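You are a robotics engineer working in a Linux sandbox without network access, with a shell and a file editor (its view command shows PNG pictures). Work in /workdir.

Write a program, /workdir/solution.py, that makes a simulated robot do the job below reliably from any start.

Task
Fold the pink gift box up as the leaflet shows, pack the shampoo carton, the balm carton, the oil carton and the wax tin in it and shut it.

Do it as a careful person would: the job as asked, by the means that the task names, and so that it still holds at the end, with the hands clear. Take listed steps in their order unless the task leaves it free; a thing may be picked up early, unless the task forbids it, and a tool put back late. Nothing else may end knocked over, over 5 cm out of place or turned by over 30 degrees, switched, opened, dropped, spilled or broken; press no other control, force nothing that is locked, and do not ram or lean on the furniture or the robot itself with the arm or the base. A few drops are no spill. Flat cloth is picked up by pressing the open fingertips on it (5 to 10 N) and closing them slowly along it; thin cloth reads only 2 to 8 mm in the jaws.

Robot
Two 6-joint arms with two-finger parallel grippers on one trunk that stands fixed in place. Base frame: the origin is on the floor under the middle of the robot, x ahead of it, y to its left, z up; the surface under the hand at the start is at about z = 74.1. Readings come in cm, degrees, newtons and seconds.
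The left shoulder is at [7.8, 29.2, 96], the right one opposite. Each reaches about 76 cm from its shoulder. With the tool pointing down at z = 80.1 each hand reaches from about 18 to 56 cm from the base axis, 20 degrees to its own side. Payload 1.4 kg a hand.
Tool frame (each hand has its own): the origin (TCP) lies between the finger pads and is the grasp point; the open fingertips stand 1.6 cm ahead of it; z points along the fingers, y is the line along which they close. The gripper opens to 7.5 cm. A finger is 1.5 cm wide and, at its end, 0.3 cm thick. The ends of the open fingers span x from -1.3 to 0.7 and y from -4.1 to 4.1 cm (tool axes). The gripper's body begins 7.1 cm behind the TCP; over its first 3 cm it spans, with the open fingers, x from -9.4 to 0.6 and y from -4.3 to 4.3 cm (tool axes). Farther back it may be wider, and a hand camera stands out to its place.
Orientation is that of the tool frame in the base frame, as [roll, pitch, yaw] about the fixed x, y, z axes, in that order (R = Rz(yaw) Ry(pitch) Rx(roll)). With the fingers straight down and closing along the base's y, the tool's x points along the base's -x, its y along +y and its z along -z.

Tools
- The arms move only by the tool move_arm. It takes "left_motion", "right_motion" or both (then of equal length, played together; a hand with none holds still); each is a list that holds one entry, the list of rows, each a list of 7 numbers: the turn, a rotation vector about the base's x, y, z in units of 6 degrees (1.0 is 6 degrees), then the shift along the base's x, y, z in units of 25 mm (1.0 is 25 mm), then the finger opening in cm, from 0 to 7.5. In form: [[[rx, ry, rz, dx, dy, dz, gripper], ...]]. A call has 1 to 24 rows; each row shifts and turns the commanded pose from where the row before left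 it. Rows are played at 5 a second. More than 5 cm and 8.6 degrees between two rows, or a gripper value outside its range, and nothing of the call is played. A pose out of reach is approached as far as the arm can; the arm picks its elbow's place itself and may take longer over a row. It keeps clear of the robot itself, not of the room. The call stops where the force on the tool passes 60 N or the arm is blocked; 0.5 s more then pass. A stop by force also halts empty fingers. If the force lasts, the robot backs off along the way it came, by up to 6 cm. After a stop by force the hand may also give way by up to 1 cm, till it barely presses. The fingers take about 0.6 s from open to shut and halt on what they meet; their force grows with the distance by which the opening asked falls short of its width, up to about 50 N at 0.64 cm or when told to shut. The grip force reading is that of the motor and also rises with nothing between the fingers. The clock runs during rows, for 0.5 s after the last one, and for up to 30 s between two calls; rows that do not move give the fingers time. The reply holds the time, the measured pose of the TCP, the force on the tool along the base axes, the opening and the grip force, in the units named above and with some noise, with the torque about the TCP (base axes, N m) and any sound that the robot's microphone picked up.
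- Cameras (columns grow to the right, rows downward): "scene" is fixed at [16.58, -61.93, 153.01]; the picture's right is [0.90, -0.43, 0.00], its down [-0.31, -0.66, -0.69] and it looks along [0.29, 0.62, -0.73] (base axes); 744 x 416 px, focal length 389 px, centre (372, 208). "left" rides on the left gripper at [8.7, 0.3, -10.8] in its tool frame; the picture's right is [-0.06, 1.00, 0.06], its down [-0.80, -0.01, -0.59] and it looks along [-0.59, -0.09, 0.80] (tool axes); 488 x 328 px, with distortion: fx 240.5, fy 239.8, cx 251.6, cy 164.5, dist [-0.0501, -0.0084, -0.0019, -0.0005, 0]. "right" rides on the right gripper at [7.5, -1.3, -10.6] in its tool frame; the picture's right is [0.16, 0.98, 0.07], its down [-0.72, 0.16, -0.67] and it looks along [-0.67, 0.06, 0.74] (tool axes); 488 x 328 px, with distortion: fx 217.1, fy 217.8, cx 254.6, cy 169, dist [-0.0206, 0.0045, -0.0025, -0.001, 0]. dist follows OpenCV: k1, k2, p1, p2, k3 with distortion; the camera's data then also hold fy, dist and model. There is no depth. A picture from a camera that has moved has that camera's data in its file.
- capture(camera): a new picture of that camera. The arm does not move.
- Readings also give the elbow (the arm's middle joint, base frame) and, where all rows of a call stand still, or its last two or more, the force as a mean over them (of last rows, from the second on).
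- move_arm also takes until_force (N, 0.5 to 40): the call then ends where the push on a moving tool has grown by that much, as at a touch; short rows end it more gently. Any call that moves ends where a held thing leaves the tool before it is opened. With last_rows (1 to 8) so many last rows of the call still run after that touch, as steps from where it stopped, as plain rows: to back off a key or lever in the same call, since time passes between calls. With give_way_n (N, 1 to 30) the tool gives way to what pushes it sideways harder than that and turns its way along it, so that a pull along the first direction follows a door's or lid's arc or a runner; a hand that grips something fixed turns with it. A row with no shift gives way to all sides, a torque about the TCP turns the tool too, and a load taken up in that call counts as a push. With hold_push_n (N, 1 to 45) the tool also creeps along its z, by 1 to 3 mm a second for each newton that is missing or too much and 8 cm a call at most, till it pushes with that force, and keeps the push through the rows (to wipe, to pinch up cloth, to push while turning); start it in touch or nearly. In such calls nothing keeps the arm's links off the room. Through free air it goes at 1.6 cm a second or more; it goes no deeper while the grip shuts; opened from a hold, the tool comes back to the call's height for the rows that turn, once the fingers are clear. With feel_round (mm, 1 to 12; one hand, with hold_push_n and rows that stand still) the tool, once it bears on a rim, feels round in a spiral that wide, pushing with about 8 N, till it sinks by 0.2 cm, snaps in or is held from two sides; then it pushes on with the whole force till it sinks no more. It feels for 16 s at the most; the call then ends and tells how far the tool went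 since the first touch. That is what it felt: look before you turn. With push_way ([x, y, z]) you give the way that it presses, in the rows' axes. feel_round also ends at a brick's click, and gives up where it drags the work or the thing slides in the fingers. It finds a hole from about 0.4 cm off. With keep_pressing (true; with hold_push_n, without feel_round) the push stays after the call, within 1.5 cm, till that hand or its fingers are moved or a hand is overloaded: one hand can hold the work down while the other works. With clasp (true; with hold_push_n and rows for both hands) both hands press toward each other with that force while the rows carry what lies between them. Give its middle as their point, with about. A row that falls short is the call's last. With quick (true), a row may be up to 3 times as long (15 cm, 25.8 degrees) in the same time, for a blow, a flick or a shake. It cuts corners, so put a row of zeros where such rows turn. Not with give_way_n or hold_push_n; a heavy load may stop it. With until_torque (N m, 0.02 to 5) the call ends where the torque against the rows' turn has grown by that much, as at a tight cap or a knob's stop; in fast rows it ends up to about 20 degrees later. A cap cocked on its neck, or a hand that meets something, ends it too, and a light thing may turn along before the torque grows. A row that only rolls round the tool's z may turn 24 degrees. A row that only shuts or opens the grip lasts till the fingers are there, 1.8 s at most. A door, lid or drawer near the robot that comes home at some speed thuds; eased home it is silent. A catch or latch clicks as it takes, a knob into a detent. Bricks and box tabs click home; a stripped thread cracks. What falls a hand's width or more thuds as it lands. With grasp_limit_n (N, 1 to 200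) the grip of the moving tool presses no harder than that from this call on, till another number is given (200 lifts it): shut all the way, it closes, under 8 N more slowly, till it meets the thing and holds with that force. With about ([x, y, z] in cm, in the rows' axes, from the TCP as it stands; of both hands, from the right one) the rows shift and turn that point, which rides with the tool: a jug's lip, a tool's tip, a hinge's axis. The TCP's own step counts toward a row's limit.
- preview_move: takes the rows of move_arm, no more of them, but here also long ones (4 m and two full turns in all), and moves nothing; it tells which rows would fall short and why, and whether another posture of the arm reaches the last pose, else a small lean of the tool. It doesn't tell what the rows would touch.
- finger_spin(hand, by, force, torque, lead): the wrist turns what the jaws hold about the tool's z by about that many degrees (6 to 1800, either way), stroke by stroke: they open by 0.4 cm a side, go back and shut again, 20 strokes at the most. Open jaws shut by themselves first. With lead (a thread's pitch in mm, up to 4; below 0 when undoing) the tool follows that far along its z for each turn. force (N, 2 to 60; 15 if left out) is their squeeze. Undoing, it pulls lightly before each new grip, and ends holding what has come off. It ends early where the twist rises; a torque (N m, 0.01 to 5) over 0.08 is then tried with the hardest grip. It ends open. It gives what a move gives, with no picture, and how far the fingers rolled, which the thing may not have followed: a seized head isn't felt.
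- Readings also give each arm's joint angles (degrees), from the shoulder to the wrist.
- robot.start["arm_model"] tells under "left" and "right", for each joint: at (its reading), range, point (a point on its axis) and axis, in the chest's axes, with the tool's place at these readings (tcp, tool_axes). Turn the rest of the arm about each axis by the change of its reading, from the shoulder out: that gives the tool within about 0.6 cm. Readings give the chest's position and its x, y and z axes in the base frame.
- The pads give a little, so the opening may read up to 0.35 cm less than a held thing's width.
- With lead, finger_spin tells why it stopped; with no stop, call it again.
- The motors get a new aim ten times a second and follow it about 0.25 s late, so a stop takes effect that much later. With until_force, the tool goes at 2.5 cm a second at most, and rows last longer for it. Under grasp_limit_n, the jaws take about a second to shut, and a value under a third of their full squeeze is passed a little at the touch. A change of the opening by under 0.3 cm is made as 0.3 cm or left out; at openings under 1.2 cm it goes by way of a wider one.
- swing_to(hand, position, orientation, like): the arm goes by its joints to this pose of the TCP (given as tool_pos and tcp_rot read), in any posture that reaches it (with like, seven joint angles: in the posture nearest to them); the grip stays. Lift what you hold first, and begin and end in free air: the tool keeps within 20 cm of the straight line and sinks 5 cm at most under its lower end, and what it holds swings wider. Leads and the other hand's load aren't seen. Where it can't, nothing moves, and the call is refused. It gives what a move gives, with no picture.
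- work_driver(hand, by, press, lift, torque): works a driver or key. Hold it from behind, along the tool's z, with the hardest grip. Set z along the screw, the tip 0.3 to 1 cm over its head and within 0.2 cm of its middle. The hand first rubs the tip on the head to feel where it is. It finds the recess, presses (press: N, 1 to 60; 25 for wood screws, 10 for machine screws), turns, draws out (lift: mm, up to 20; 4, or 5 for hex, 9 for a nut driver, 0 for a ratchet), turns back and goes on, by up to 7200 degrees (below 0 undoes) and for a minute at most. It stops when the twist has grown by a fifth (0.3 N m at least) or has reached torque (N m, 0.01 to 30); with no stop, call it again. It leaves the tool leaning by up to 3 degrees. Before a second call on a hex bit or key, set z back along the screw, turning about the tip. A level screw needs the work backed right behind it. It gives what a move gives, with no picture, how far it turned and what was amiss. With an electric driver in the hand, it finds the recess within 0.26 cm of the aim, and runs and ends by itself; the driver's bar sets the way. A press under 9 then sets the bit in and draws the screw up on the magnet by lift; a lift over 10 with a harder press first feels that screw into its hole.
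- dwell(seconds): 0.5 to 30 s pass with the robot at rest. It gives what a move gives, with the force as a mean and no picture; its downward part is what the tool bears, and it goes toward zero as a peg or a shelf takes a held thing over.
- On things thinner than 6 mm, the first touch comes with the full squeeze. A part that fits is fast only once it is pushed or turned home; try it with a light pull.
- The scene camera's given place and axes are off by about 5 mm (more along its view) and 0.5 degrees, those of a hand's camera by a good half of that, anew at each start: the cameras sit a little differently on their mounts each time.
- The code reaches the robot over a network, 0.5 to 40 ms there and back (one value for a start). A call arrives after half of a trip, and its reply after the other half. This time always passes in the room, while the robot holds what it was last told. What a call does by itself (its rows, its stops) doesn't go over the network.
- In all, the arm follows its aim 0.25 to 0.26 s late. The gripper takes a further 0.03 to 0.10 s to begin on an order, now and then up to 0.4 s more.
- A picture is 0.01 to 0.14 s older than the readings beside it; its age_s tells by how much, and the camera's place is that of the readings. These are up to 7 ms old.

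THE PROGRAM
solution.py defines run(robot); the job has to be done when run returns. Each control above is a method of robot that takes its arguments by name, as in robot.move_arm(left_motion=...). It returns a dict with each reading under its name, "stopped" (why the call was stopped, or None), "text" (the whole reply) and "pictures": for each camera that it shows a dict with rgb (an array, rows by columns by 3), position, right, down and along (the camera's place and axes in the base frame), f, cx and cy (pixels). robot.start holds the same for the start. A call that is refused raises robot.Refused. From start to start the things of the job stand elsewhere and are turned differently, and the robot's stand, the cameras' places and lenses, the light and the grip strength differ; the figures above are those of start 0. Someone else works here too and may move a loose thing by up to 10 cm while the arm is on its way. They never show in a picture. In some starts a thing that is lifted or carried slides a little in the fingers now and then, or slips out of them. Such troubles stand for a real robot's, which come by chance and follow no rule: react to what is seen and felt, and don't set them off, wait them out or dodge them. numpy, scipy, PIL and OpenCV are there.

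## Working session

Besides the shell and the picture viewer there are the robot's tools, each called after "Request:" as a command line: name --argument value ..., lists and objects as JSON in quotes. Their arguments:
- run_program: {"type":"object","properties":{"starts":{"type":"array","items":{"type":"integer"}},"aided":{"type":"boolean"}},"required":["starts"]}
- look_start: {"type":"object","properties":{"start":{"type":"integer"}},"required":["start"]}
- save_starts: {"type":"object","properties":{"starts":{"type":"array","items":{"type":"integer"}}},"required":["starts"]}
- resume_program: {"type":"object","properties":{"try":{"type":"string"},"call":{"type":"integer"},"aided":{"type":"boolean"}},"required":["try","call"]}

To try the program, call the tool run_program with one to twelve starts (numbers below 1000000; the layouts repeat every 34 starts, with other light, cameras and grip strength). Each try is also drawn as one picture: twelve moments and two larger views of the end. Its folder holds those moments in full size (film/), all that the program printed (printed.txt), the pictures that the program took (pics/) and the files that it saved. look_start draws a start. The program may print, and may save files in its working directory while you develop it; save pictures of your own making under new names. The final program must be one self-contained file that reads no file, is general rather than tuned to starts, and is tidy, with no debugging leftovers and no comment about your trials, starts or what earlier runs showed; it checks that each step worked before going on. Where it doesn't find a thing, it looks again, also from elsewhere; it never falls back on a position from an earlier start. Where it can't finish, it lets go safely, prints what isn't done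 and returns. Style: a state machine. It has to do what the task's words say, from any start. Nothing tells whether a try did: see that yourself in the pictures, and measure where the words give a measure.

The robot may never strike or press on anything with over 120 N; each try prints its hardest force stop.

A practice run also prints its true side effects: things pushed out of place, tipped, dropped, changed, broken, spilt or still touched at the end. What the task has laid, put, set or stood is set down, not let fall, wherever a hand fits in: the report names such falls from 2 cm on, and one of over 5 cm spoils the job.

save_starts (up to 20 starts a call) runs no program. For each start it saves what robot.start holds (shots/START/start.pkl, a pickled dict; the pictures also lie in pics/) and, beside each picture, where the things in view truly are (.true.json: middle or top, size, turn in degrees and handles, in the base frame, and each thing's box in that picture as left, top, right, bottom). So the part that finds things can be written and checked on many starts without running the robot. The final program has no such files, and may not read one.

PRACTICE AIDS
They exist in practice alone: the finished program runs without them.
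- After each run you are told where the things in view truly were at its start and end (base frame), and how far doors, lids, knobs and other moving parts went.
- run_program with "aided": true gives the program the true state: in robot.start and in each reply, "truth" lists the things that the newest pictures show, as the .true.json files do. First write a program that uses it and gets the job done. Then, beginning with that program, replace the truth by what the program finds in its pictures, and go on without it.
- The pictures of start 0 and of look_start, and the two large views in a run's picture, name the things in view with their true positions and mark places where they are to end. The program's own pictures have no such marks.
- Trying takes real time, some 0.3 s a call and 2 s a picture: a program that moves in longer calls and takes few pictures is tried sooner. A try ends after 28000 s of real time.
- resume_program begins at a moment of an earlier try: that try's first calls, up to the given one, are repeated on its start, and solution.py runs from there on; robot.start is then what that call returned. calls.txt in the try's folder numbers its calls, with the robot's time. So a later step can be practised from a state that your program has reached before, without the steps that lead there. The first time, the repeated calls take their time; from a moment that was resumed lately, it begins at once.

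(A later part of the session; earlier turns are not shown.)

```bash
mkdir -p /workdir/dev && cd /workdir && cat > dev/kin.py <<'E'
import numpy as np
import cv2
from scipy.spatial.transform import Rotation

EX, EY, EZ = np.eye(3)
HANDS = ("left", "right")
LOW = np.array([-148.0, -88.0, 2.0, -88.0, 2.0, -118.0])
HIGH = np.array([173.0, 118.0, 175.0, 88.0, 178.0, 118.0])


def unit(v):
    v = np.asarray(v, float)
    return v / np.linalg.norm(v)


def rot(axis, deg):
    return cv2.Rodrigues(unit(axis) * np.radians(deg))[0]


def rotvec(R):
    return np.degrees(Rotation.from_matrix(R).as_rotvec())


def from_rotvec(v):
    return cv2.Rodrigues(np.radians(np.asarray(v, float)))[0]


def pose(R=np.eye(3), p=(0, 0, 0)):
    T = np.eye(4)
    T[:3, :3], T[:3, 3] = R, p
    return T


def inv(T):
    return pose(T[:3, :3].T, -T[:3, :3].T @ T[:3, 3])


def apply(T, pts):
    return np.asarray(pts, float) @ T[:3, :3].T + T[:3, 3]


def fk(hand, q):
    s = 1 if hand == "left" else -1
    T = pose(rot(EZ, -s * q[0]), (6, 30 * s, 96))
    T = T @ pose(rot(EY, q[1]), (2, 0, 0)) @ pose(rot(EY, q[2] - 90), (0, 0, 26.4))
    T = T @ pose(rot(EY, q[3] - 90), (24.5, 0, 6)) @ pose(rot(EX, s * (q[4] - 90)), (0, 0, -7.4))
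    return T @ pose(rot(EZ, s * q[5])) @ pose(np.diag([-1.0, 1, -1]), (-4.4, 0, -16.63))


def ik(hand, T):
    """Joint angles for a tool pose, and the least margin to a limit (degrees; below 0 is out of reach)."""
    s = 1 if hand == "left" else -1
    w = apply(T, (-4.4, 0, -16.63)) - (6, 30 * s, 96)
    az = np.degrees(np.arctan2(w[1], w[0]))
    M = rot(EZ, -az) @ T[:3, :3] @ np.diag([-1.0, 1, -1])
    pitch = np.arctan2(M[0, 2], M[2, 2])
    roll = np.degrees(np.arcsin(np.clip(-M[1, 2], -1, 1)))
    spin = np.degrees(np.arctan2(M[1, 0], M[1, 1]))
    r = np.hypot(w[0], w[1]) - 2 + 7.4 * np.sin(pitch)
    h = w[2] + 7.4 * np.cos(pitch)
    a, b = 26.4, np.hypot(24.5, 6)
    d = np.hypot(r, h)
    bend = np.arccos(np.clip((d * d - a * a - b * b) / (2 * a * b), -1, 1))
    q2 = np.degrees(np.arctan2(r, h) - np.arctan2(b * np.sin(bend), a + b * np.cos(bend)))
    q3 = np.degrees(bend + np.arctan2(6, 24.5))
    q = np.array([-s * az, q2, q3, 180 + np.degrees(pitch) - q2 - q3, 90 + s * roll, s * spin])
    return q, min((q - LOW).min(), (HIGH - q).min(), 5 * (a + b - 0.5 - d))
E
cat > dev/exp_lib.py <<'E'
import pickle, time

def read_pose(r, h):
    return pose(Rotation.from_euler("xyz", r[h + "_tcp_rot"], degrees=True).as_matrix(), r[h + "_tool_pos"])

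def frame(z, x):
    z = unit(z); x = np.asarray(x, float); x = unit(x - z * (x @ z))
    return np.column_stack([x, np.cross(z, x), z])

def lerp(A, B, t):
    return pose(from_rotvec(rotvec(B[:3, :3] @ A[:3, :3].T) * t) @ A[:3, :3], A[:3, 3] + t * (B[:3, 3] - A[:3, 3]))

class Bot:
    def __init__(s, robot):
        s.r = robot; s.last = robot.start
        s.cmd = {h: read_pose(s.last, h) for h in HANDS}
        s.grip = {h: s.last[h + "_grip_width"] for h in HANDS}
        s.log = []
    def meas(s, h): return read_pose(s.last, h)
    def go(s, v=4.0, w=8.0, hold=0, grip=None, **kw):
        tg = {h: kw.pop(h) for h in HANDS if h in kw}
        if grip is not None:
            for h in tg: s.grip[h] = grip
        n = 1
        for h, T in tg.items():
            n = max(n, int(np.ceil(max(np.linalg.norm(T[:3, 3] - s.cmd[h][:3, 3]) / v, np.linalg.norm(rotvec(T[:3, :3] @ s.cmd[h][:3, :3].T)) / w))))
        rows = {}
        for h, T in tg.items():
            d = list(rotvec(T[:3, :3] @ s.cmd[h][:3, :3].T) / 6 / n) + list((T[:3, 3] - s.cmd[h][:3, 3]) / 2.5 / n)
            rows[h] = [[float(x) for x in d] + [s.grip[h]]] * n + [[0.0] * 6 + [s.grip[h]]] * hold
            s.cmd[h] = T
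        for i in range(0, n + hold, 24):
            s.last = s.r.move_arm(**{h + "_motion": [rows[h][i:i + 24]] for h in tg}, **kw)
            if s.last["stopped"]: print("STOP", s.last["stopped"]); break
        for h in tg:
            M = s.meas(h)
            print(f"t={s.last['clock']:.1f} {h} cmd {s.cmd[h][:3,3].round(2)} err {(M[:3,3]-s.cmd[h][:3,3]).round(2)} {rotvec(M[:3,:3]@s.cmd[h][:3,:3].T).round(1)} F {s.last[h+'_ft_force']} g {s.last[h+'_grip_width']} dq {(np.delete(s.last[h+'_joint angles'],2)-ik(h,s.cmd[h])[0]).round(1)}")
        return s.last
    def cap(s, c, tag=""):
        r = s.r.capture(camera=c)
        s.log.append(dict(tag=tag, cam=c, reply=dict(r), last={k: v for k, v in s.last.items() if k != "pictures"}))
        return r
    def save(s):
        pickle.dump(s.log, open("log.pkl", "wb"))

def truth(r): return {t["name"].replace("pink gift box ", ""): t for t in (r.get("truth") or [])}
E
cat > dev/e1.py <<'E'
def run(robot):
    np.set_printoptions(suppress=True, linewidth=200)
    b = Bot(robot)
    print(type(robot.start.get("truth")), [k for k in dir(robot) if not k.startswith("_")])
    D = frame(-EZ, -EX)
    r = b.go(left=pose(D, (30, 35, 100)), right=pose(D, (35, -8, 98)))
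    print(r["text"]); print(list(r.keys()), list(r["pictures"].keys()))
    for i in range(3): b.go(right=b.cmd["right"], hold=2)
    r = b.cap("scene"); print(r["text"]); print(list(r.keys()))
    b.cap("right")
    for p, R in [((40, -5, 100), rot(EY, 15) @ D), ((38, 0, 92), D), ((40, -8, 88), rot(EZ, 45) @ D), ((42, -8, 88), rot(EZ, 90) @ D), ((42, -4, 82), rot(EX, 30) @ rot(EZ, 90) @ D), ((42, -4, 82), rot(EX, 45) @ D), ((35, -10, 95), rot(EX, 80) @ D)]:
        T = pose(R, p); print(ik("right", T))
        b.go(right=T, hold=2); b.cap("right"); b.cap("scene")
    # the left camera looks at the right fingers
    b.go(right=pose(rot(EX, 85) @ D, (35, 5, 86)), hold=2)
    b.go(left=pose(rot(EX, -45) @ rot(EZ, -90) @ D, (36, 12, 96)), hold=2); b.cap("left"); b.cap("scene")
    b.go(left=pose(D, (33, 6, 97)), hold=2); b.cap("left"); b.cap("scene")
    b.go(right=pose(rot(EX, 85) @ rot(EZ, -45) @ D, (35, 5, 86)), hold=2); b.cap("left")
    b.go(right=b.cmd["right"], grip=0, hold=4); b.cap("left"); b.cap("right")
    b.go(right=pose(rot(EX, 85) @ rot(EZ, 80) @ D, (35, 5, 86)), hold=2); b.cap("left")
    b.go(right=b.cmd["right"], grip=7.5, hold=4); b.cap("left")
    b.save()
E
cat dev/kin.py dev/exp_lib.py dev/e1.py > solution.py
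python3 - <<'E'
import sys; sys.path.insert(0,'/workdir')
from solution import *
np.set_printoptions(precision=2,suppress=True)
s=pickle.load(open('/workdir/shots/0/start.pkl','rb'))
for h in HANDS:
    q=np.delete(s[h+'_joint angles'],2);print(q,ik(h,read_pose(s,h)),fk(h,q)[:3,3],s[h+'_tool_pos'])
    q=np.array([20,40,80,-20,40,70.]);print(ik(h,fk(h,q)))
D = frame(-EZ, -EX)
for h,T in [('right',pose(rot(EX, 85) @ D, (35, 5, 86))),('left',pose(rot(EX, -45) @ rot(EZ, -90) @ D, (36, 12, 96))),('left',pose(D, (33, 6, 97))),('right',pose(rot(EX, 85) @ rot(EZ, -45) @ D, (35, 5, 86))),('right',pose(rot(EX, 85) @ rot(EZ, 80) @ D, (35, 5, 86)))]: print(ik(h,T))
E
```

```text
[25.1  5.2 95.5 78.4 90.1 25. ] (array([25.1 ,  5.21, 95.52, 78.37, 90.2 , 25.  ]), np.float64(9.626749484897545)) [28.74 17.33 99.55] [28.76, 17.35, 99.53]
(array([ 20.,  40.,  80., -20.,  40.,  70.]), np.float64(38.0))
[42.1 12.9 90.3 76.7 90.3 42. ] (array([42.06, 12.92, 90.34, 76.66, 90.21, 41.96]), np.float64(11.335383971473277)) [26.26 -7.84 97.93] [26.26, -7.84, 97.91]
(array([ 20.,  40.,  80., -20.,  40.,  70.]), np.float64(38.0))
(array([ 28.89,  51.1 , 123.4 , -74.23,  29.29,  81.03]), np.float64(13.76786491702201))
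(array([ 17.31,   5.35, 108.28,  49.8 ,  47.54, -66.21]), np.float64(38.200182311939386))
(array([37.39, 27.9 , 71.99, 80.1 , 90.  , 37.39]), np.float64(7.897616447910991))
(array([ 29.49,  57.25, 124.15, -81.31,  29.88, 126.24]), np.float64(-8.239940490516474))
(array([ 32.29,  39.24, 133.11, -73.05,  32.64,   2.15]), np.float64(14.945851941897288))
```

```bash
cd /workdir; sed -i 's/rot(EZ, -45)/rot(EZ, -30)/' dev/e1.py; cat dev/kin.py dev/exp_lib.py dev/e1.py > solution.py
```

```text
(no output)
```

Request:
run_program --starts '[15]' --aided true

```text
start 15: the program ran to its end; ended at 35 s after 43 calls; force stops 0; side effects: none; picture: runs/003_start15/film.png
truly, at the start (base frame, cm): pink gift box middle [43.2, 0.6, 73.3], turned 1.0 degrees; shampoo carton middle [47.1, 37.3, 74.3], turned 18.0 degrees; pink gift box inside top [43.2, 0.7, 73.5], turned 1.0 degrees; balm carton middle [61.7, -30.0, 74.3], turned 77.0 degrees; oil carton middle [29.0, -41.9, 74.3], turned 81.0 degrees; wax tin middle [27.2, 32.5, 74.3], turned -140.0 degrees; pink gift box left lid wing middle [32.3, 21.2, 73.3], turned to 0.0 degrees (shut 90.0, open 0.0); pink gift box lid middle [42.9, 21.1, 73.3], turned to 0.0 degrees (shut 90.0, open 0.0); pink gift box left back ear middle [31.5, 10.8, 73.3], turned to 0.0 degrees (shut 90.0, open 0.0); pink gift box back wall middle [43.0, 11.1, 73.3], turned to -0.0 degrees (shut 90.0, open 0.0); pink gift box left front ear middle [31.9, -10.4, 73.3], turned to -0.0 degrees (shut 90.0, open 0.0); pink gift box lid flap middle [42.7, 30.6, 73.3], turned to 0.0 degrees (shut 90.0, open 0.0); pink gift box wall top middle [43.5, -12.6, 73.3], turned to -0.0 degrees (shut 90.0, open 0.0); pink gift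 box inner wall middle [43.5, -15.3, 73.3], turned to 0.0 degrees (shut 90.0, open 0.0); pink gift box front wall middle [43.4, -10.0, 73.3], turned to -0.0 degrees (shut 90.0, open 0.0); pink gift box left side middle [31.7, 0.4, 73.3], turned to 0.0 degrees (shut 90.0, open 0.0)
truly, at the end (base frame, cm): pink gift box middle [43.2, 0.6, 73.3], turned 1.0 degrees; shampoo carton middle [47.1, 37.3, 74.3], turned 18.0 degrees; pink gift box inside top [43.2, 0.7, 73.5], turned 1.0 degrees; balm carton middle [61.7, -30.0, 74.3], turned 77.0 degrees; oil carton middle [29.0, -41.9, 74.3], turned 81.0 degrees; wax tin middle [27.2, 32.5, 74.3], turned -140.0 degrees; pink gift box left side middle [31.7, 0.4, 73.3], turned to 0.0 degrees (shut 90.0, open 0.0); pink gift box left front ear middle [31.9, -10.4, 73.3], turned to -0.0 degrees (shut 90.0, open 0.0); pink gift box front wall middle [43.4, -10.0, 73.3], turned to -0.0 degrees (shut 90.0, open 0.0); pink gift box left back ear middle [31.5, 10.8, 73.3], turned to 0.0 degrees (shut 90.0, open 0.0); pink gift box wall top middle [43.5, -12.6, 73.3], turned to -0.0 degrees (shut 90.0, open 0.0); pink gift box inner wall middle [43.5, -15.3, 73.3], turned to 0.0 degrees (shut 90.0, open 0.0); pink gift box back wall middle [43.0, 11.1, 73.3], turned to -0.0 degrees (shut 90.0, open 0.0); pink gift box right side middle [54.7, 0.8, 73.3], turned to 0.0 degrees (shut 90.0, open 0.0); pink gift box right front ear middle [54.9, -10.0, 73.3], turned to -0.0 degrees (shut 90.0, open 0.0); pink gift box left lid wing middle [32.3, 21.2, 73.3], turned to 0.0 degrees (shut 90.0, open 0.0)
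truly, parts that move: pink gift box left lid wing turns from 90 (shut) to 0 (open) degrees: 0 at the start, 0 to 0 on the way, 0 at the end; pink gift box lid turns from 90 (shut) to 0 (open) degrees: 0 at the start, 0 to 0 on the way, 0 at the end; pink gift box left back ear turns from 90 (shut) to 0 (open) degrees: 0 at the start, 0 to 0 on the way, 0 at the end; pink gift box back wall turns from 90 (shut) to 0 (open) degrees: -0 at the start, -0 to -0 on the way, -0 at the end; pink gift box left front ear turns from 90 (shut) to 0 (open) degrees: -0 at the start, -0 to -0 on the way, -0 at the end; pink gift box lid flap turns from 90 (shut) to 0 (open) degrees: 0 at the start, 0 to 0 on the way, 0 at the end; pink gift box wall top turns from 90 (shut) to 0 (open) degrees: -0 at the start, -0 to -0 on the way, -0 at the end; pink gift box inner wall turns from 90 (shut) to 0 (open) degrees: 0 at the start, 0 to 0 on the way, 0 at the end
1846827, 90.        , 39.49452214]), np.float64(5.08153173074686))
t=7.3 right cmd [38.  0. 92.] err [-4.25 -2.51 -1.91] [  0.  -12.1   0.2] F [0.8, -0.1, -0.5] g 7.49 dq [  4.4 -23.   41.3 -26.9   8.3   3.6]
(array([ 34.08417192,  42.45822524,  69.15720159,  68.38457317,  90.        , -10.91582808]), np.float64(19.615426830970208))
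t=9.5 right cmd [40. -8. 88.] err [-4.4  -2.59 -1.98] [ 8.8 -8.8 -0.1] F [-2.3, -0.8, 0.3] g 7.49 dq [ -0.6 -21.5  37.4 -28.2  -2.5  -0.3]
(array([ 36.25383774,  42.02631915,  69.89599325,  68.07768761,  90.        , -53.74616226]), np.float64(19.922312394773044))
t=11.7 right cmd [42. -8. 88.] err [-4.3  -2.53 -1.67] [12.8 -0.5 -0.1] F [-0.1, -0.6, -0.1] g 7.49 dq [ -3.9 -17.5  30.7 -20.6 -10.5  -3.1]
(array([ 30.84132187,  35.89178154,  95.47780429,  32.14241546,  64.57716034, -55.41494605]), np.float64(55.8575845411514))
t=13.5 right cmd [42. -4. 82.] err [-4.21 -2.49 -1.67] [12.4 -0.3  0.1] F [1.0, 0.2, -0.2] g 7.49 dq [ -4.7  -8.9  23.9 -20.6 -11.8  -1.2]
(array([19.4173198 , 42.77834751, 96.33828308, 22.49417673, 48.17266058, 26.49642836]), np.float64(46.17266057970009))
t=16.9 right cmd [42. -4. 82.] err [-4.17 -2.35 -1.63] [ 0.5 -9.2 -8.6] F [-1.0, 0.2, 0.9] g 7.49 dq [ -0.1 -12.6  30.2 -31.7   5.9   8.4]
(array([  6.19024419,  19.50944849, 125.65887475,   3.38444106,  11.74431523,  31.98933527]), np.float64(9.744315230485284))
t=18.9 right cmd [ 35. -10.  95.] err [-4.18 -2.58 -1.98] [ -0.1  -2.1 -12.3] F [0.2, -1.0, -0.8] g 7.49 dq [ -5.1  -9.6  27.1 -39.8   5.3  20.9]
t=20.3 right cmd [35.  5. 86.] err [-4.01 -7.8   1.48] [ -2.3  -1.5 -12.1] F [-0.7, 0.1, 0.3] g 7.49 dq [ -7.4 -11.8  27.1 -13.1   5.2  -3.1]
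t=23.8 left cmd [36. 12. 96.] err [-0.3   0.21 -0.1 ] [0.4 0.7 0.6] F [-0.9, 0.7, -0.8] g 7.49 dq [-0.1 -0.5  0.6  0.1  0.3  0.7]
t=27.4 left cmd [33.  6. 97.] err [0.01 0.08 0.1 ] [-0.4  0.  -0.1] F [-0.6, 1.9, -1.4] g 7.49 dq [-0.2 -0.3  0.2 -0.2 -0.3 -0.4]
t=29.2 right cmd [35.  5. 86.] err [-4.04 -7.63  1.18] [-8.2 -1.1 -9.6] F [-0.2, -0.5, -1.1] g 7.49 dq [ -7.5 -18.   26.1   5.6   4.4 -13.1]
t=31.2 right cmd [35.  5. 86.] err [-4.07 -7.66  1.17] [-8.3 -1.  -9.7] F [0.9, 0.1, -0.5] g 0.0 dq [ -7.5 -18.1  26.2   5.8   4.4 -13.1]
t=32.8 right cmd [35.  5. 86.] err [-3.92 -7.7   1.38] [  6.5  73.3 -18.3] F [0.5, -0.7, -0.7] g 0.0 dq [-10.5  -0.1  17.4 -14.6   2.3  71.8]
t=34.7 right cmd [35.  5. 86.] err [-3.93 -7.64  1.53] [  6.7  73.  -18. ] F [-0.7, -0.1, -0.1] g 7.49 dq [-10.5  -0.2  17.3 -14.9   2.2  71.9]
```

```bash
cd /workdir; ls runs/*; head -50 runs/003_start15/printed.txt | cut -c1-260; cat runs/003_start15/calls.txt | cut -c1-200 | head -45; du -sh runs/003_start15; df -h /workdir
```

```text
calls.txt
film
film.png
log.pkl
pics
printed.txt
solution.py
<class 'list'> ['Refused', 'start']
t=1.6 left cmd [ 30.  35. 100.] err [-0.17  0.23 -0.19] [0.7 0.3 0.1] F [-0.8, -0.7, -0.7] g 7.49 dq [-0.1 -0.1  0.6 -0.3  0.7 -0. ]
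t=1.6 right cmd [35. -8. 98.] err [ 0.02 -0.12  0.03] [ 0.3 -0.1  0.2] F [-2.7, -2.9, -2.6] g 7.49 dq [-0.2 -0.4  0.5 -0.4 -0.2 -0.4]
clock: 1.6
left_tool_pos: [29.83, 35.23, 99.81]
left_tcp_rot: [179.3, -0.3, -179.9]
left_ft_force: [-0.8, -0.7, -0.7]
left_ft_torque: [0.01, -0.06, 0.06]
left_grip_width: 7.49
left_gripper_force: 0.1
left_joint angles: [-10.1, 3.5, 0.0, 96.9, 79.8, 90.7, -10.0]
left_elbow: [9.6, 30.58, 122.41]
right_tool_pos: [35.02, -8.12, 98.03]
right_tcp_rot: [179.7, 0.1, -179.8]
right_ft_force: [-2.7, -2.9, -2.6]
right_ft_torque: [0.04, -0.06, 0.02]
right_grip_width: 7.49
right_gripper_force: 0.1
right_joint angles: [33.2, 29.0, 0.0, 68.0, 82.7, 89.8, 33.0]
right_elbow: [18.41, -21.93, 119.11]
left joints allow a turn about the tool's z of: [110.0, -130.0]
right joints allow a turn about the tool's z of: [80.0, -160.0]
chest position: [-0.0, 0.01, 95.99]
chest axes: [[1.0, 0.0, 0.0], [0.0, 1.0, 0.0], [0.0, 0.0, 1.0]]
['stopped', 'text', 'clock', 'left_tool_pos', 'left_tcp_rot', 'left_ft_force', 'left_ft_torque', 'left_grip_width', 'left_gripper_force', 'left_joint angles', 'left_elbow', 'right_tool_pos', 'right_tcp_rot', 'right_ft_force', 'right_ft_torque', 'right_grip_wid
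t=2.7 right cmd [35. -8. 98.] err [ 0.05 -0.1   0.08] [ 0.4 -0.3  0.2] F [-1.3, -0.6, -0.3] g 7.49 dq [-0.2 -0.4  0.4 -0.4 -0.2 -0.4]
t=3.8 right cmd [35. -8. 98.] err [ 0.05 -0.1   0.08] [ 0.4 -0.2  0.2] F [-0.8, -0.6, -0.3] g 7.49 dq [-0.2 -0.4  0.4 -0.4 -0.2 -0.4]
t=4.9 right cmd [35. -8. 98.] err [ 0.05 -0.1   0.08] [ 0.4 -0.2  0.2] F [-1.8, -1.1, -0.5] g 7.49 dq [-0.2 -0.4  0.4 -0.4 -0.2 -0.4]
taken
['stopped', 'text', 'taken', 'truth', 'pictures']
(array([ 30.43362249,  61.93614597,  13.76078511, 117.31188312,  82.46671387,  29.57350267]), np.float64(-29.311883117236007))
t=5.7 right cmd [ 40.  -5. 100.] err [-4.2  -2.56 -1.67] [  0. -13.   0.] F [-3.9, -2.5, -2.2] g 7.49 dq [  2.4 -28.   46.2 -29.6   6.4   3.2]
(array([39.49452214, 49.64044566, 47.44108607, 82.91846827, 90.        , 39.49452214]), np.float64(5.08153173074686))
t=7.3 right cmd [38.  0. 92.] err [-4.25 -2.51 -1.91] [  0.  -12.1   0.2] F [0.8, -0.1, -0.5] g 7.49 dq [  4.4 -23.   41.3 -26.9   8.3   3.6]
(array([ 34.08417192,  42.45822524,  69.15720159,  68.38457317,  90.        , -10.91582808]), np.float64(19.615426830970208))
t=9.5 right cmd [40. -8. 88.] err [-4.4  -2.59 -1.98] [ 8.8 -8.8 -0.1] F [-2.3, -0.8, 0.3] g 7.49 dq [ -0.6 -21.5  37.4 -28.2  -2.5  -0.3]
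(array([ 36.25383774,  42.02631915,  69.89599325,  68.07768761,  90.        , -53.74616226]), np.float64(19.922312394773044))
t=11.7 right cmd [42. -8. 88.] err [-4.3  -2.53 -1.67] [12.8 -0.5 -0.1] F [-0.1, -0.6, -0.1] g 7.49 dq [ -3.9 -17.5  30.7 -20.6 -10.5  -3.1]
(array([ 30.84132187,  35.89178154,  95.47780429,  32.14241546,  64.57716034, -55.41494605]), np.float64(55.8575845411514))
t=13.5 right cmd [42. -4. 82.] err [-4.21 -2.49 -1.67] [12.4 -0.3  0.1] F [1.0, 0.2, -0.2] g 7.49 dq [ -4.7  -8.9  23.9 -20.6 -11.8  -1.2]
(array([19.4173198 , 42.77834751, 96.33828308, 22.49417673, 48.17266058, 26.49642836]), np.float64(46.17266057970009))
t=16.9 right cmd [42. -4. 82.] err [-4.17 -2.35 -1.63] [ 0.5 -9.2 -8.6] F [-1.0, 0.2, 0.9] g 7.49 dq [ -0.1 -12.6  30.2 -31.7   5.9   8.4]
(array([  6.19024419,  19.50944849, 125.65887475,   3.38444106,  11.74431523,  31.98933527]), np.float64(9.744315230485284))
t=18.9 right cmd [ 35. -10.  95.] err [-4.18 -2.58 -1.98] [ -0.1  -2.1 -12.3] F [0.2, -1.0, -0.8] g 7.49 dq [ -5.1  -9.6  27.1 -39.8   5.3  20.9]
t=20.3 right cmd [35.  5. 86.] err [-4.01 -7.8   1.48] [ -2.3  -1.5 -12.1] F [-0.7, 0.1, 0.3] g 7.49 dq [ -7.4 -11.8  27.1 -13.1   5.2  -3.1]
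t=23.8 left cmd [36. 12. 96.] err [-0.3   0.21 -0.1 ] [0.4 0.7 0.6] F [-0.9, 0.7, -0.8] g 7.49 dq [-0.1 -0.5  0.6  0.1  0.3  0.7]
t=27.4 left cmd [33.  6. 97.] err [0.01 0.08 0.1 ] [-0.4  0.  -0.1] F [-0.6, 1.9, -1.4] g 7.49 dq [-0.2 -0.3  0.2 -0.2 -0.3 -0.4]
t=29.2 right cmd [35.  5. 86.] err [-4.04 -7.63  1.18] [-8.2 -1.1 -9.6] F [-0.2, -0.5, -1.1] g 7.49 dq [ -7.5 -18.   26.1   5.6   4.4 -13.1]
t=31.2 right cmd [35.  5. 86.] err [-4.07 -7.66  1.17] [-8.3 -1.  -9.7] F [0.9, 0.1, -0.5] g 0.0 dq [ -7.5 -18.1  26.2   5.8   4.4 -13.1]
t=32.8 right cmd [35.  5. 86.] err [-3.92 -7.7   1.38] [  6.5  73.3 -18.3] F [0.5, -0.7, -0.7] g 0.0 dq [-10.5  -0.1  17.4 -14.6   2.3  71.8]
1 1.6 s move_arm
2 2.7 s move_arm
3 3.8 s move_arm
4 4.9 s move_arm
5 5.0 s capture
6 5.0 s capture
7 5.7 s move_arm
8 5.8 s capture
9 5.8 s capture
10 7.3 s move_arm
11 7.4 s capture
12 7.4 s capture
13 9.5 s move_arm
14 9.6 s capture
15 9.6 s capture
16 11.7 s move_arm
17 11.8 s capture
18 11.8 s capture
19 13.5 s move_arm
20 13.5 s capture
21 13.6 s capture
22 16.9 s move_arm
23 16.9 s capture
24 17.0 s capture
25 18.9 s move_arm
26 18.9 s capture
27 19.0 s capture
28 20.3 s move_arm
29 23.8 s move_arm
30 23.9 s capture
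31 23.9 s capture
32 27.4 s move_arm
33 27.4 s capture
34 27.5 s capture
35 29.2 s move_arm
36 29.2 s capture
37 31.2 s move_arm
38 31.2 s capture
39 31.2 s capture
40 32.8 s move_arm
41 32.8 s capture
42 34.7 s move_arm
43 34.8 s capture
29M	runs/003_start15
Filesystem      Size  Used Avail Use% Mounted on
/dev/vda        252G  1.5G   80G   2% /
```

```bash
cd /workdir; ls runs/003_start15/pics | head -20; ls runs/003_start15/pics | wc -l; cat > dev/mont.py <<'E'
import sys,pickle,cv2,numpy as np,glob
def mont(ims,cols,out='/workdir/v/a.png',scale=1):
    h=max(i.shape[0] for i in ims);w=max(i.shape[1] for i in ims)
    rows=(len(ims)+cols-1)//cols
    M=np.zeros((rows*h,cols*w,3),np.uint8)
    for k,i in enumerate(ims): M[k//cols*h:k//cols*h+i.shape[0],k%cols*w:k%cols*w+i.shape[1]]=i
    if scale!=1: M=cv2.resize(M,None,fx=scale,fy=scale,interpolation=cv2.INTER_CUBIC if scale>1 else cv2.INTER_AREA)
    cv2.imwrite(out,M)
def lab(im,t):
    im=np.ascontiguousarray(im[:,:,::-1]); cv2.putText(im,str(t),(3,14),0,0.5,(0,255,255),1); return im
E
python3 - <<'E'
import sys; sys.path.insert(0,'/workdir/dev')
from mont import *
L=pickle.load(open('/workdir/runs/003_start15/log.pkl','rb'))
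mont([lab(e['reply']['pictures'][e['cam']]['rgb'],f"{i} {e['cam']}") for i,e in enumerate(L) if e['cam']!='scene'],4)
print(L[2]['last']['text'].split('\n')[:3],L[2]['last']['text'].split('\n')[-5:], [k for k in L[2]['last']])
print(L[-1]['last']['text'].split('\n')[-5:])
E
```

```text
000_left.json
000_left.png
000_right.json
000_right.png
000_scene.json
000_scene.png
005_scene.json
005_scene.png
006_right.json
006_right.png
008_right.json
008_right.png
009_scene.json
009_scene.png
011_right.json
011_right.png
012_scene.json
012_scene.png
014_right.json
014_right.png
56
['clock: 5.7', 'left_tool_pos: [29.85, 35.15, 99.85]', 'left_tcp_rot: [179.6, -0.2, -179.8]'] ['right_elbow: [20.11, -20.9, 117.92]', 'right hand out of reach, approached as far as the arm can: row 1 (row 1: joint 4 at its end (1 is at the shoulder); short by 2.2 cm and 5.0 degrees)', "right joints allow a turn about the tool's z of: [80.0, -10.0]", 'chest position: [-0.0, 0.01, 95.99]', 'chest axes: [[1.0, 0.0, 0.0], [0.0, 1.0, 0.0], [0.0, 0.0, 1.0]]'] ['stopped', 'text', 'clock', 'left_tool_pos', 'left_tcp_rot', 'left_ft_force', 'left_ft_torque', 'left_grip_width', 'left_gripper_force', 'left_joint angles', 'left_elbow', 'right_tool_pos', 'right_tcp_rot', 'right_ft_force', 'right_ft_torque', 'right_grip_width', 'right_gripper_force', 'right_joint angles', 'right_elbow', 'right hand out of reach, approached as far as the arm can', "right joints allow a turn about the tool's z of", 'chest position', 'chest axes', 'truth']
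['right_joint angles: [21.8, 39.0, 0.0, 150.4, -88.0, 34.8, 74.0]', 'right_elbow: [23.28, -23.1, 116.49]', "right joints allow a turn about the tool's z of: [10.0, -110.0]", 'chest position: [-0.0, 0.01, 95.99]', 'chest axes: [[1.0, 0.0, 0.0], [0.0, 1.0, 0.0], [0.0, 0.0, 1.0]]']
```

View /workdir/v/a.png

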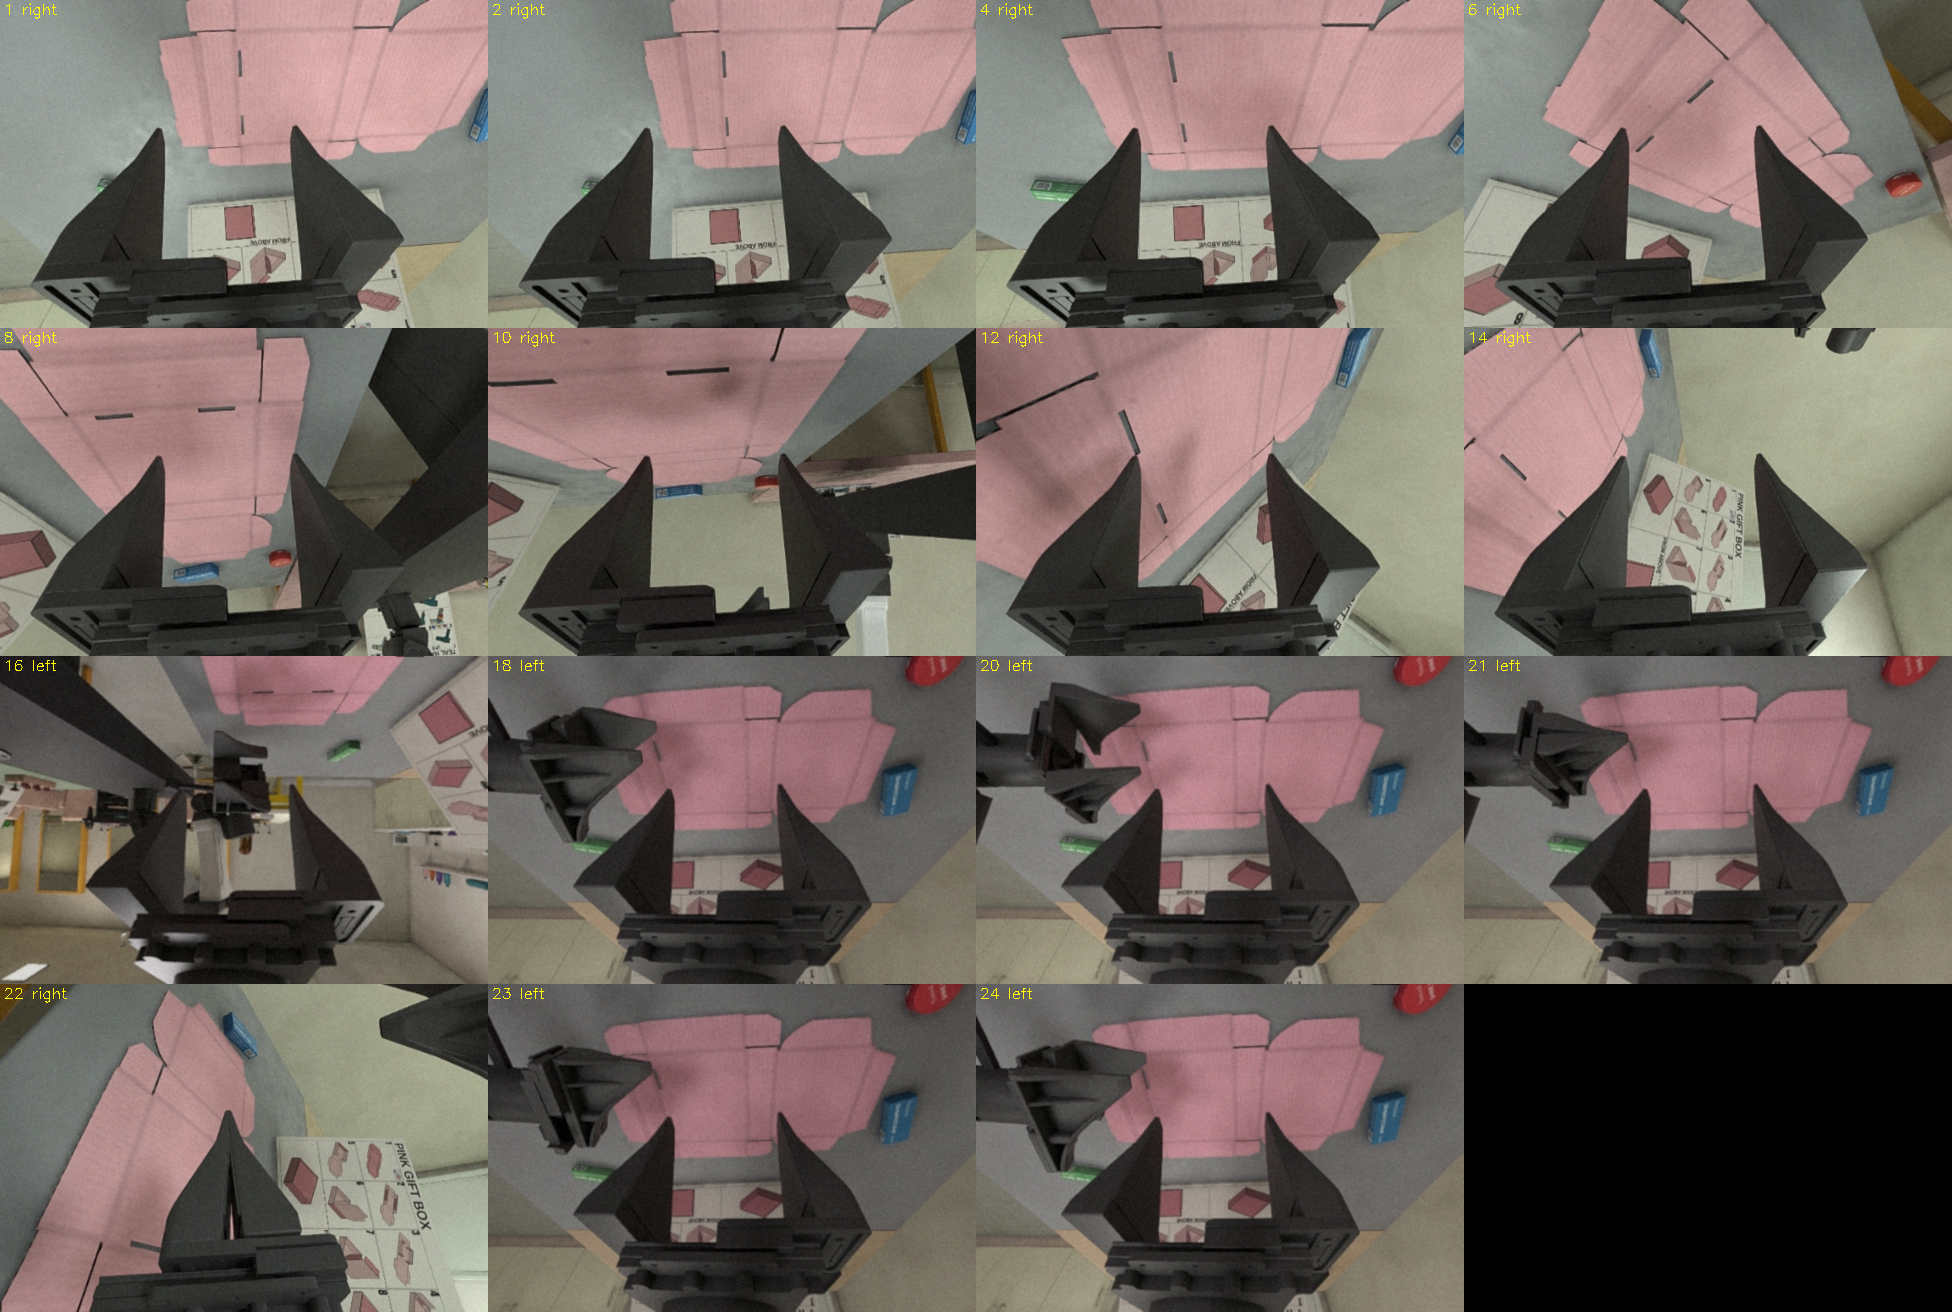

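```bash
cd /workdir; cat >> dev/exp_lib.py <<'E'
SHORT = {"left side":"LS","right side":"RS","left front ear":"LFE","right front ear":"RFE","left back ear":"LBE","right back ear":"RBE","front wall":"FW","wall top":"WT","inner wall":"IW","back wall":"BW","lid":"LID","left lid wing":"LW","right lid wing":"RW","lid flap":"FL"}
def tstr(r):
    T = truth(r); b = T.get("pink gift box")
    return (f"box {b['centre']} y{b['yaw']} t{b['tilt']} " if b else "") + " ".join(f"{s}={T[n]['now']:.0f}" for n, s in SHORT.items() if n in T and abs(T[n]['now']) > 0.5)
E
cat > dev/e2.py <<'E'
def run(robot):
    np.set_printoptions(suppress=True, linewidth=200)
    b = Bot(robot)
    t = truth(robot.start)["pink gift box"]
    B = pose(rot(EZ, t["yaw"]), t["centre"][:2] + [t["foot_top_z"][0]])
    D = frame(-EZ, -EX)
    def tip(R, p): return B @ pose(R, p) @ pose(p=(0, 0, -1.6))
    RL = rot(EX, -35) @ rot(EZ, -60) @ D
    RR = rot(EY, -25) @ rot(EX, 15) @ rot(EZ, 90) @ D
    print(ik("left", tip(RL, (2, 4, 0))), ik("right", tip(RR, (-15.5, -2, 0))))
    b.go(left=tip(RL, (2, 4, 3)), right=tip(RR, (-15.5, -2, 3)), grip=0)
    b.cap("left"); b.cap("right")
    for z in np.arange(1.5, -1.1, -0.3): b.go(left=tip(RL, (2, 4, z)))
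    for z in np.arange(1.2, -1.5, -0.3):
        b.go(right=tip(RR, (-15.5, -2, z)))
        if b.meas("right")[2, 3] - b.cmd["right"][2, 3] > 0.45: break
    z0 = z + b.meas("right")[2, 3] - b.cmd["right"][2, 3]
    print("z0", z0)
    b.cap("left"); b.cap("right"); b.cap("scene")
    for x in np.arange(-15, -12.4, 0.3):
        r = b.go(right=tip(RR, (x, -2, z0 - 0.1)))
        if b.meas("right")[0, 3] - b.cmd["right"][0, 3] < -0.7: break
    dx = x + b.meas("right")[0, 3] - b.cmd["right"][0, 3] + 14.15
    print("dx", dx)
    b.cap("right"); print(tstr(b.cap("scene")))
    for a, rad in [(5, 4.4), (10, 4.4), (20, 4.3), (35, 4.1), (50, 3.8), (70, 3.6), (90, 3.6), (60, 3.6), (40, 3.6), (20, 3.6), (90, 3.6), (120, 3.6), (90, 3.6), (70, 3.6), (40, 3.6)]:
        r = b.go(right=tip(RR, (dx - 9.15 - rad * np.cos(np.radians(a)), -2, z0 + rad * np.sin(np.radians(a)))), v=0.7)
        print("   A", a, tstr(r), "|", tstr(b.cap("scene"))); b.cap("right")
    robot.dwell(seconds=10); print(tstr(b.cap("scene")))
    b.save()
E
cat dev/kin.py dev/exp_lib.py dev/e2.py > solution.py
```

```text
(no output)
```

Request:
run_program --starts '[15]' --aided true

```text
start 15: the program ran to its end; ended at 42 s after 71 calls; force stops 0; side effects: care box is still touched; picture: runs/004_start15/film.png
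truly, at the start (base frame, cm): pink gift box middle [43.2, 0.6, 73.3], turned 1.0 degrees; shampoo carton middle [47.1, 37.3, 74.3], turned 18.0 degrees; pink gift box inside top [43.2, 0.7, 73.5], turned 1.0 degrees; balm carton middle [61.7, -30.0, 74.3], turned 77.0 degrees; oil carton middle [29.0, -41.9, 74.3], turned 81.0 degrees; wax tin middle [27.2, 32.5, 74.3], turned -140.0 degrees; pink gift box left lid wing middle [32.3, 21.2, 73.3], turned to 0.0 degrees (shut 90.0, open 0.0); pink gift box lid middle [42.9, 21.1, 73.3], turned to 0.0 degrees (shut 90.0, open 0.0); pink gift box left back ear middle [31.5, 10.8, 73.3], turned to 0.0 degrees (shut 90.0, open 0.0); pink gift box back wall middle [43.0, 11.1, 73.3], turned to -0.0 degrees (shut 90.0, open 0.0); pink gift box left front ear middle [31.9, -10.4, 73.3], turned to -0.0 degrees (shut 90.0, open 0.0); pink gift box lid flap middle [42.7, 30.6, 73.3], turned to 0.0 degrees (shut 90.0, open 0.0); pink gift box wall top middle [43.5, -12.6, 73.3], turned to -0.0 degrees (shut 90.0, open 0.0); pink gift box inner wall middle [43.5, -15.3, 73.3], turned to 0.0 degrees (shut 90.0, open 0.0); pink gift box front wall middle [43.4, -10.0, 73.3], turned to -0.0 degrees (shut 90.0, open 0.0); pink gift box left side middle [31.7, 0.4, 73.3], turned to 0.0 degrees (shut 90.0, open 0.0)
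truly, at the end (base frame, cm): pink gift box middle [43.2, 0.5, 73.3], turned 1.0 degrees; shampoo carton middle [47.1, 37.3, 74.3], turned 18.0 degrees; pink gift box inside top [43.2, 0.7, 73.5], turned 1.0 degrees; balm carton middle [61.7, -30.0, 74.3], turned 77.0 degrees; oil carton middle [29.0, -41.9, 74.3], turned 81.0 degrees; pink gift box left side middle [31.7, 0.3, 73.3], turned to 0.0 degrees (shut 90.0, open 0.0); pink gift box back wall middle [43.0, 11.1, 73.3], turned to 0.0 degrees (shut 90.0, open 0.0); pink gift box left front ear middle [31.9, -10.4, 73.3], turned to -0.0 degrees (shut 90.0, open 0.0); pink gift box right back ear middle [54.5, 11.2, 73.3], turned to 0.0 degrees (shut 90.0, open 0.0); pink gift box right side middle [54.7, 0.8, 73.3], turned to 0.0 degrees (shut 90.0, open 0.0); pink gift box lid middle [42.9, 21.1, 73.3], turned to -0.0 degrees (shut 90.0, open 0.0); pink gift box front wall middle [43.4, -10.0, 73.3], turned to -0.0 degrees (shut 90.0, open 0.0); pink gift box wall top middle [43.5, -12.7, 73.3], turned to 0.0 degrees (shut 90.0, open 0.0); pink gift box right lid wing middle [53.4, 21.6, 73.3], turned to 0.0 degrees (shut 90.0, open 0.0); pink gift box inner wall middle [43.5, -15.3, 73.3], turned to 0.0 degrees (shut 90.0, open 0.0); pink gift box right front ear middle [54.9, -10.0, 73.3], turned to -0.0 degrees (shut 90.0, open 0.0)
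truly, parts that move: pink gift box left lid wing turns from 90 (shut) to 0 (open) degrees: 0 at the start, 0 to 0 on the way, 0 at the end; pink gift box lid turns from 90 (shut) to 0 (open) degrees: 0 at the start, 0 to 0 on the way, -0 at the end; pink gift box left back ear turns from 90 (shut) to 0 (open) degrees: 0 at the start, 0 to 0 on the way, 0 at the end; pink gift box back wall turns from 90 (shut) to 0 (open) degrees: -0 at the start, -0 to -0 on the way, 0 at the end; pink gift box left front ear turns from 90 (shut) to 0 (open) degrees: -0 at the start, -0 to -0 on the way, -0 at the end; pink gift box lid flap turns from 90 (shut) to 0 (open) degrees: 0 at the start, 0 to 0 on the way, 0 at the end; pink gift box wall top turns from 90 (shut) to 0 (open) degrees: -0 at the start, -0 to -0 on the way, 0 at the end; pink gift box inner wall turns from 90 (shut) to 0 (open) degrees: 0 at the start, 0 to 0 on the way, 0 at the end
0.13 -0.08 -0.31] [-0.4  0.2  0. ] F [0.6, -0.9, -0.6] g 0.0 dq [ 0.1  0.6  0.  -0.1 -0.   0.2]
   A 35 box [43.2, 0.6, 73.3] y1.0 t0  | box [43.2, 0.6, 73.3] y1.0 t0 
t=19.5 right cmd [29.92 -2.05 78.34] err [-0.07 -0.11 -0.2 ] [-0.4  0.  -0. ] F [-0.4, -0.9, -1.0] g 0.0 dq [ 0.1  0.5 -0.  -0.1  0.2  0.1]
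   A 50 box [43.2, 0.6, 73.3] y1.0 t0  | box [43.2, 0.6, 73.3] y1.0 t0 
t=20.5 right cmd [31.13 -2.03 78.81] err [-0.04 -0.07 -0.14] [-0.3 -0.1 -0.1] F [-1.2, 0.1, 0.6] g 0.0 dq [ 0.   0.3 -0.  -0.1  0.2  0.1]
   A 70 box [43.2, 0.6, 73.3] y1.0 t0  | box [43.2, 0.6, 73.3] y1.0 t0 
t=21.5 right cmd [32.36 -2.   79.03] err [0.13 0.11 0.24] [ 0.3 -0.4 -0.1] F [0.4, -1.0, 0.0] g 0.0 dq [ 0.1 -0.3 -0.1 -0.1  0.2  0. ]
   A 90 box [43.2, 0.6, 73.3] y1.0 t0  | box [43.2, 0.6, 73.3] y1.0 t0 
t=22.7 right cmd [30.56 -2.04 78.55] err [ 0.07 -0.12 -0.2 ] [-0.4  0.4  0.1] F [1.3, 0.1, -0.7] g 0.0 dq [-0.3  0.4 -0.3  0.4 -0.3 -0.4]
   A 60 box [43.2, 0.6, 73.3] y1.0 t0  | box [43.2, 0.6, 73.3] y1.0 t0 
t=23.7 right cmd [29.6  -2.05 77.74] err [0.12 0.15 0.21] [ 0.1 -0.   0.1] F [0.4, -0.1, 0.6] g 0.0 dq [-0.  -0.2 -0.4  0.5 -0.1 -0.2]
   A 40 box [43.2, 0.6, 73.3] y1.0 t0  | box [43.2, 0.6, 73.3] y1.0 t0 
t=24.7 right cmd [28.98 -2.06 76.66] err [0.1  0.1  0.24] [0.  0.1 0.2] F [-0.5, -0.1, 0.8] g 0.0 dq [-0.1 -0.3 -0.4  0.7 -0.1 -0.2]
   A 20 box [43.2, 0.6, 73.3] y1.0 t0  | box [43.2, 0.6, 73.3] y1.0 t0 
t=26.5 right cmd [32.36 -2.   79.03] err [-0.14 -0.19 -0.35] [-0.5  0.1 -0.1] F [-0.3, -0.2, -0.8] g 0.0 dq [ 0.2  0.4  0.3 -0.3  0.2  0.1]
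   A 90 box [43.2, 0.6, 73.3] y1.0 t0  | box [43.2, 0.6, 73.3] y1.0 t0 
t=27.7 right cmd [34.16 -1.97 78.55] err [-0.07 -0.05  0.06] [-0.  -0.1 -0.1] F [-1.0, -1.7, 0.8] g 0.0 dq [ 0.1 -0.2  0.1 -0.   0.2  0.1]
   A 120 box [43.2, 0.5, 73.3] y1.0 t0  | box [43.2, 0.5, 73.3] y1.0 t0 
t=28.9 right cmd [32.36 -2.   79.03] err [ 0.14  0.07 -0.17] [-0.2  0.1  0.2] F [0.3, 1.4, -0.8] g 0.0 dq [-0.1  0.5 -0.5  0.  -0.2 -0.3]
   A 90 box [43.2, 0.5, 73.3] y1.0 t0  | box [43.2, 0.5, 73.3] y1.0 t0 
t=29.9 right cmd [31.13 -2.03 78.81] err [ 0.02 -0.11 -0.19] [-0.5  0.4  0.1] F [1.1, -0.2, 0.0] g 0.0 dq [-0.2  0.4 -0.3  0.5 -0.2 -0.2]
   A 70 box [43.2, 0.5, 73.3] y1.0 t0  | box [43.2, 0.5, 73.3] y1.0 t0 
t=31.1 right cmd [29.6  -2.05 77.74] err [0.12 0.17 0.24] [ 0.  -0.   0.1] F [0.4, 0.6, 1.0] g 0.0 dq [-0.  -0.2 -0.5  0.6 -0.1 -0.2]
   A 40 box [43.2, 0.5, 73.3] y1.0 t0  | box [43.2, 0.5, 73.3] y1.0 t0 
box [43.2, 0.5, 73.3] y1.0 t0
```

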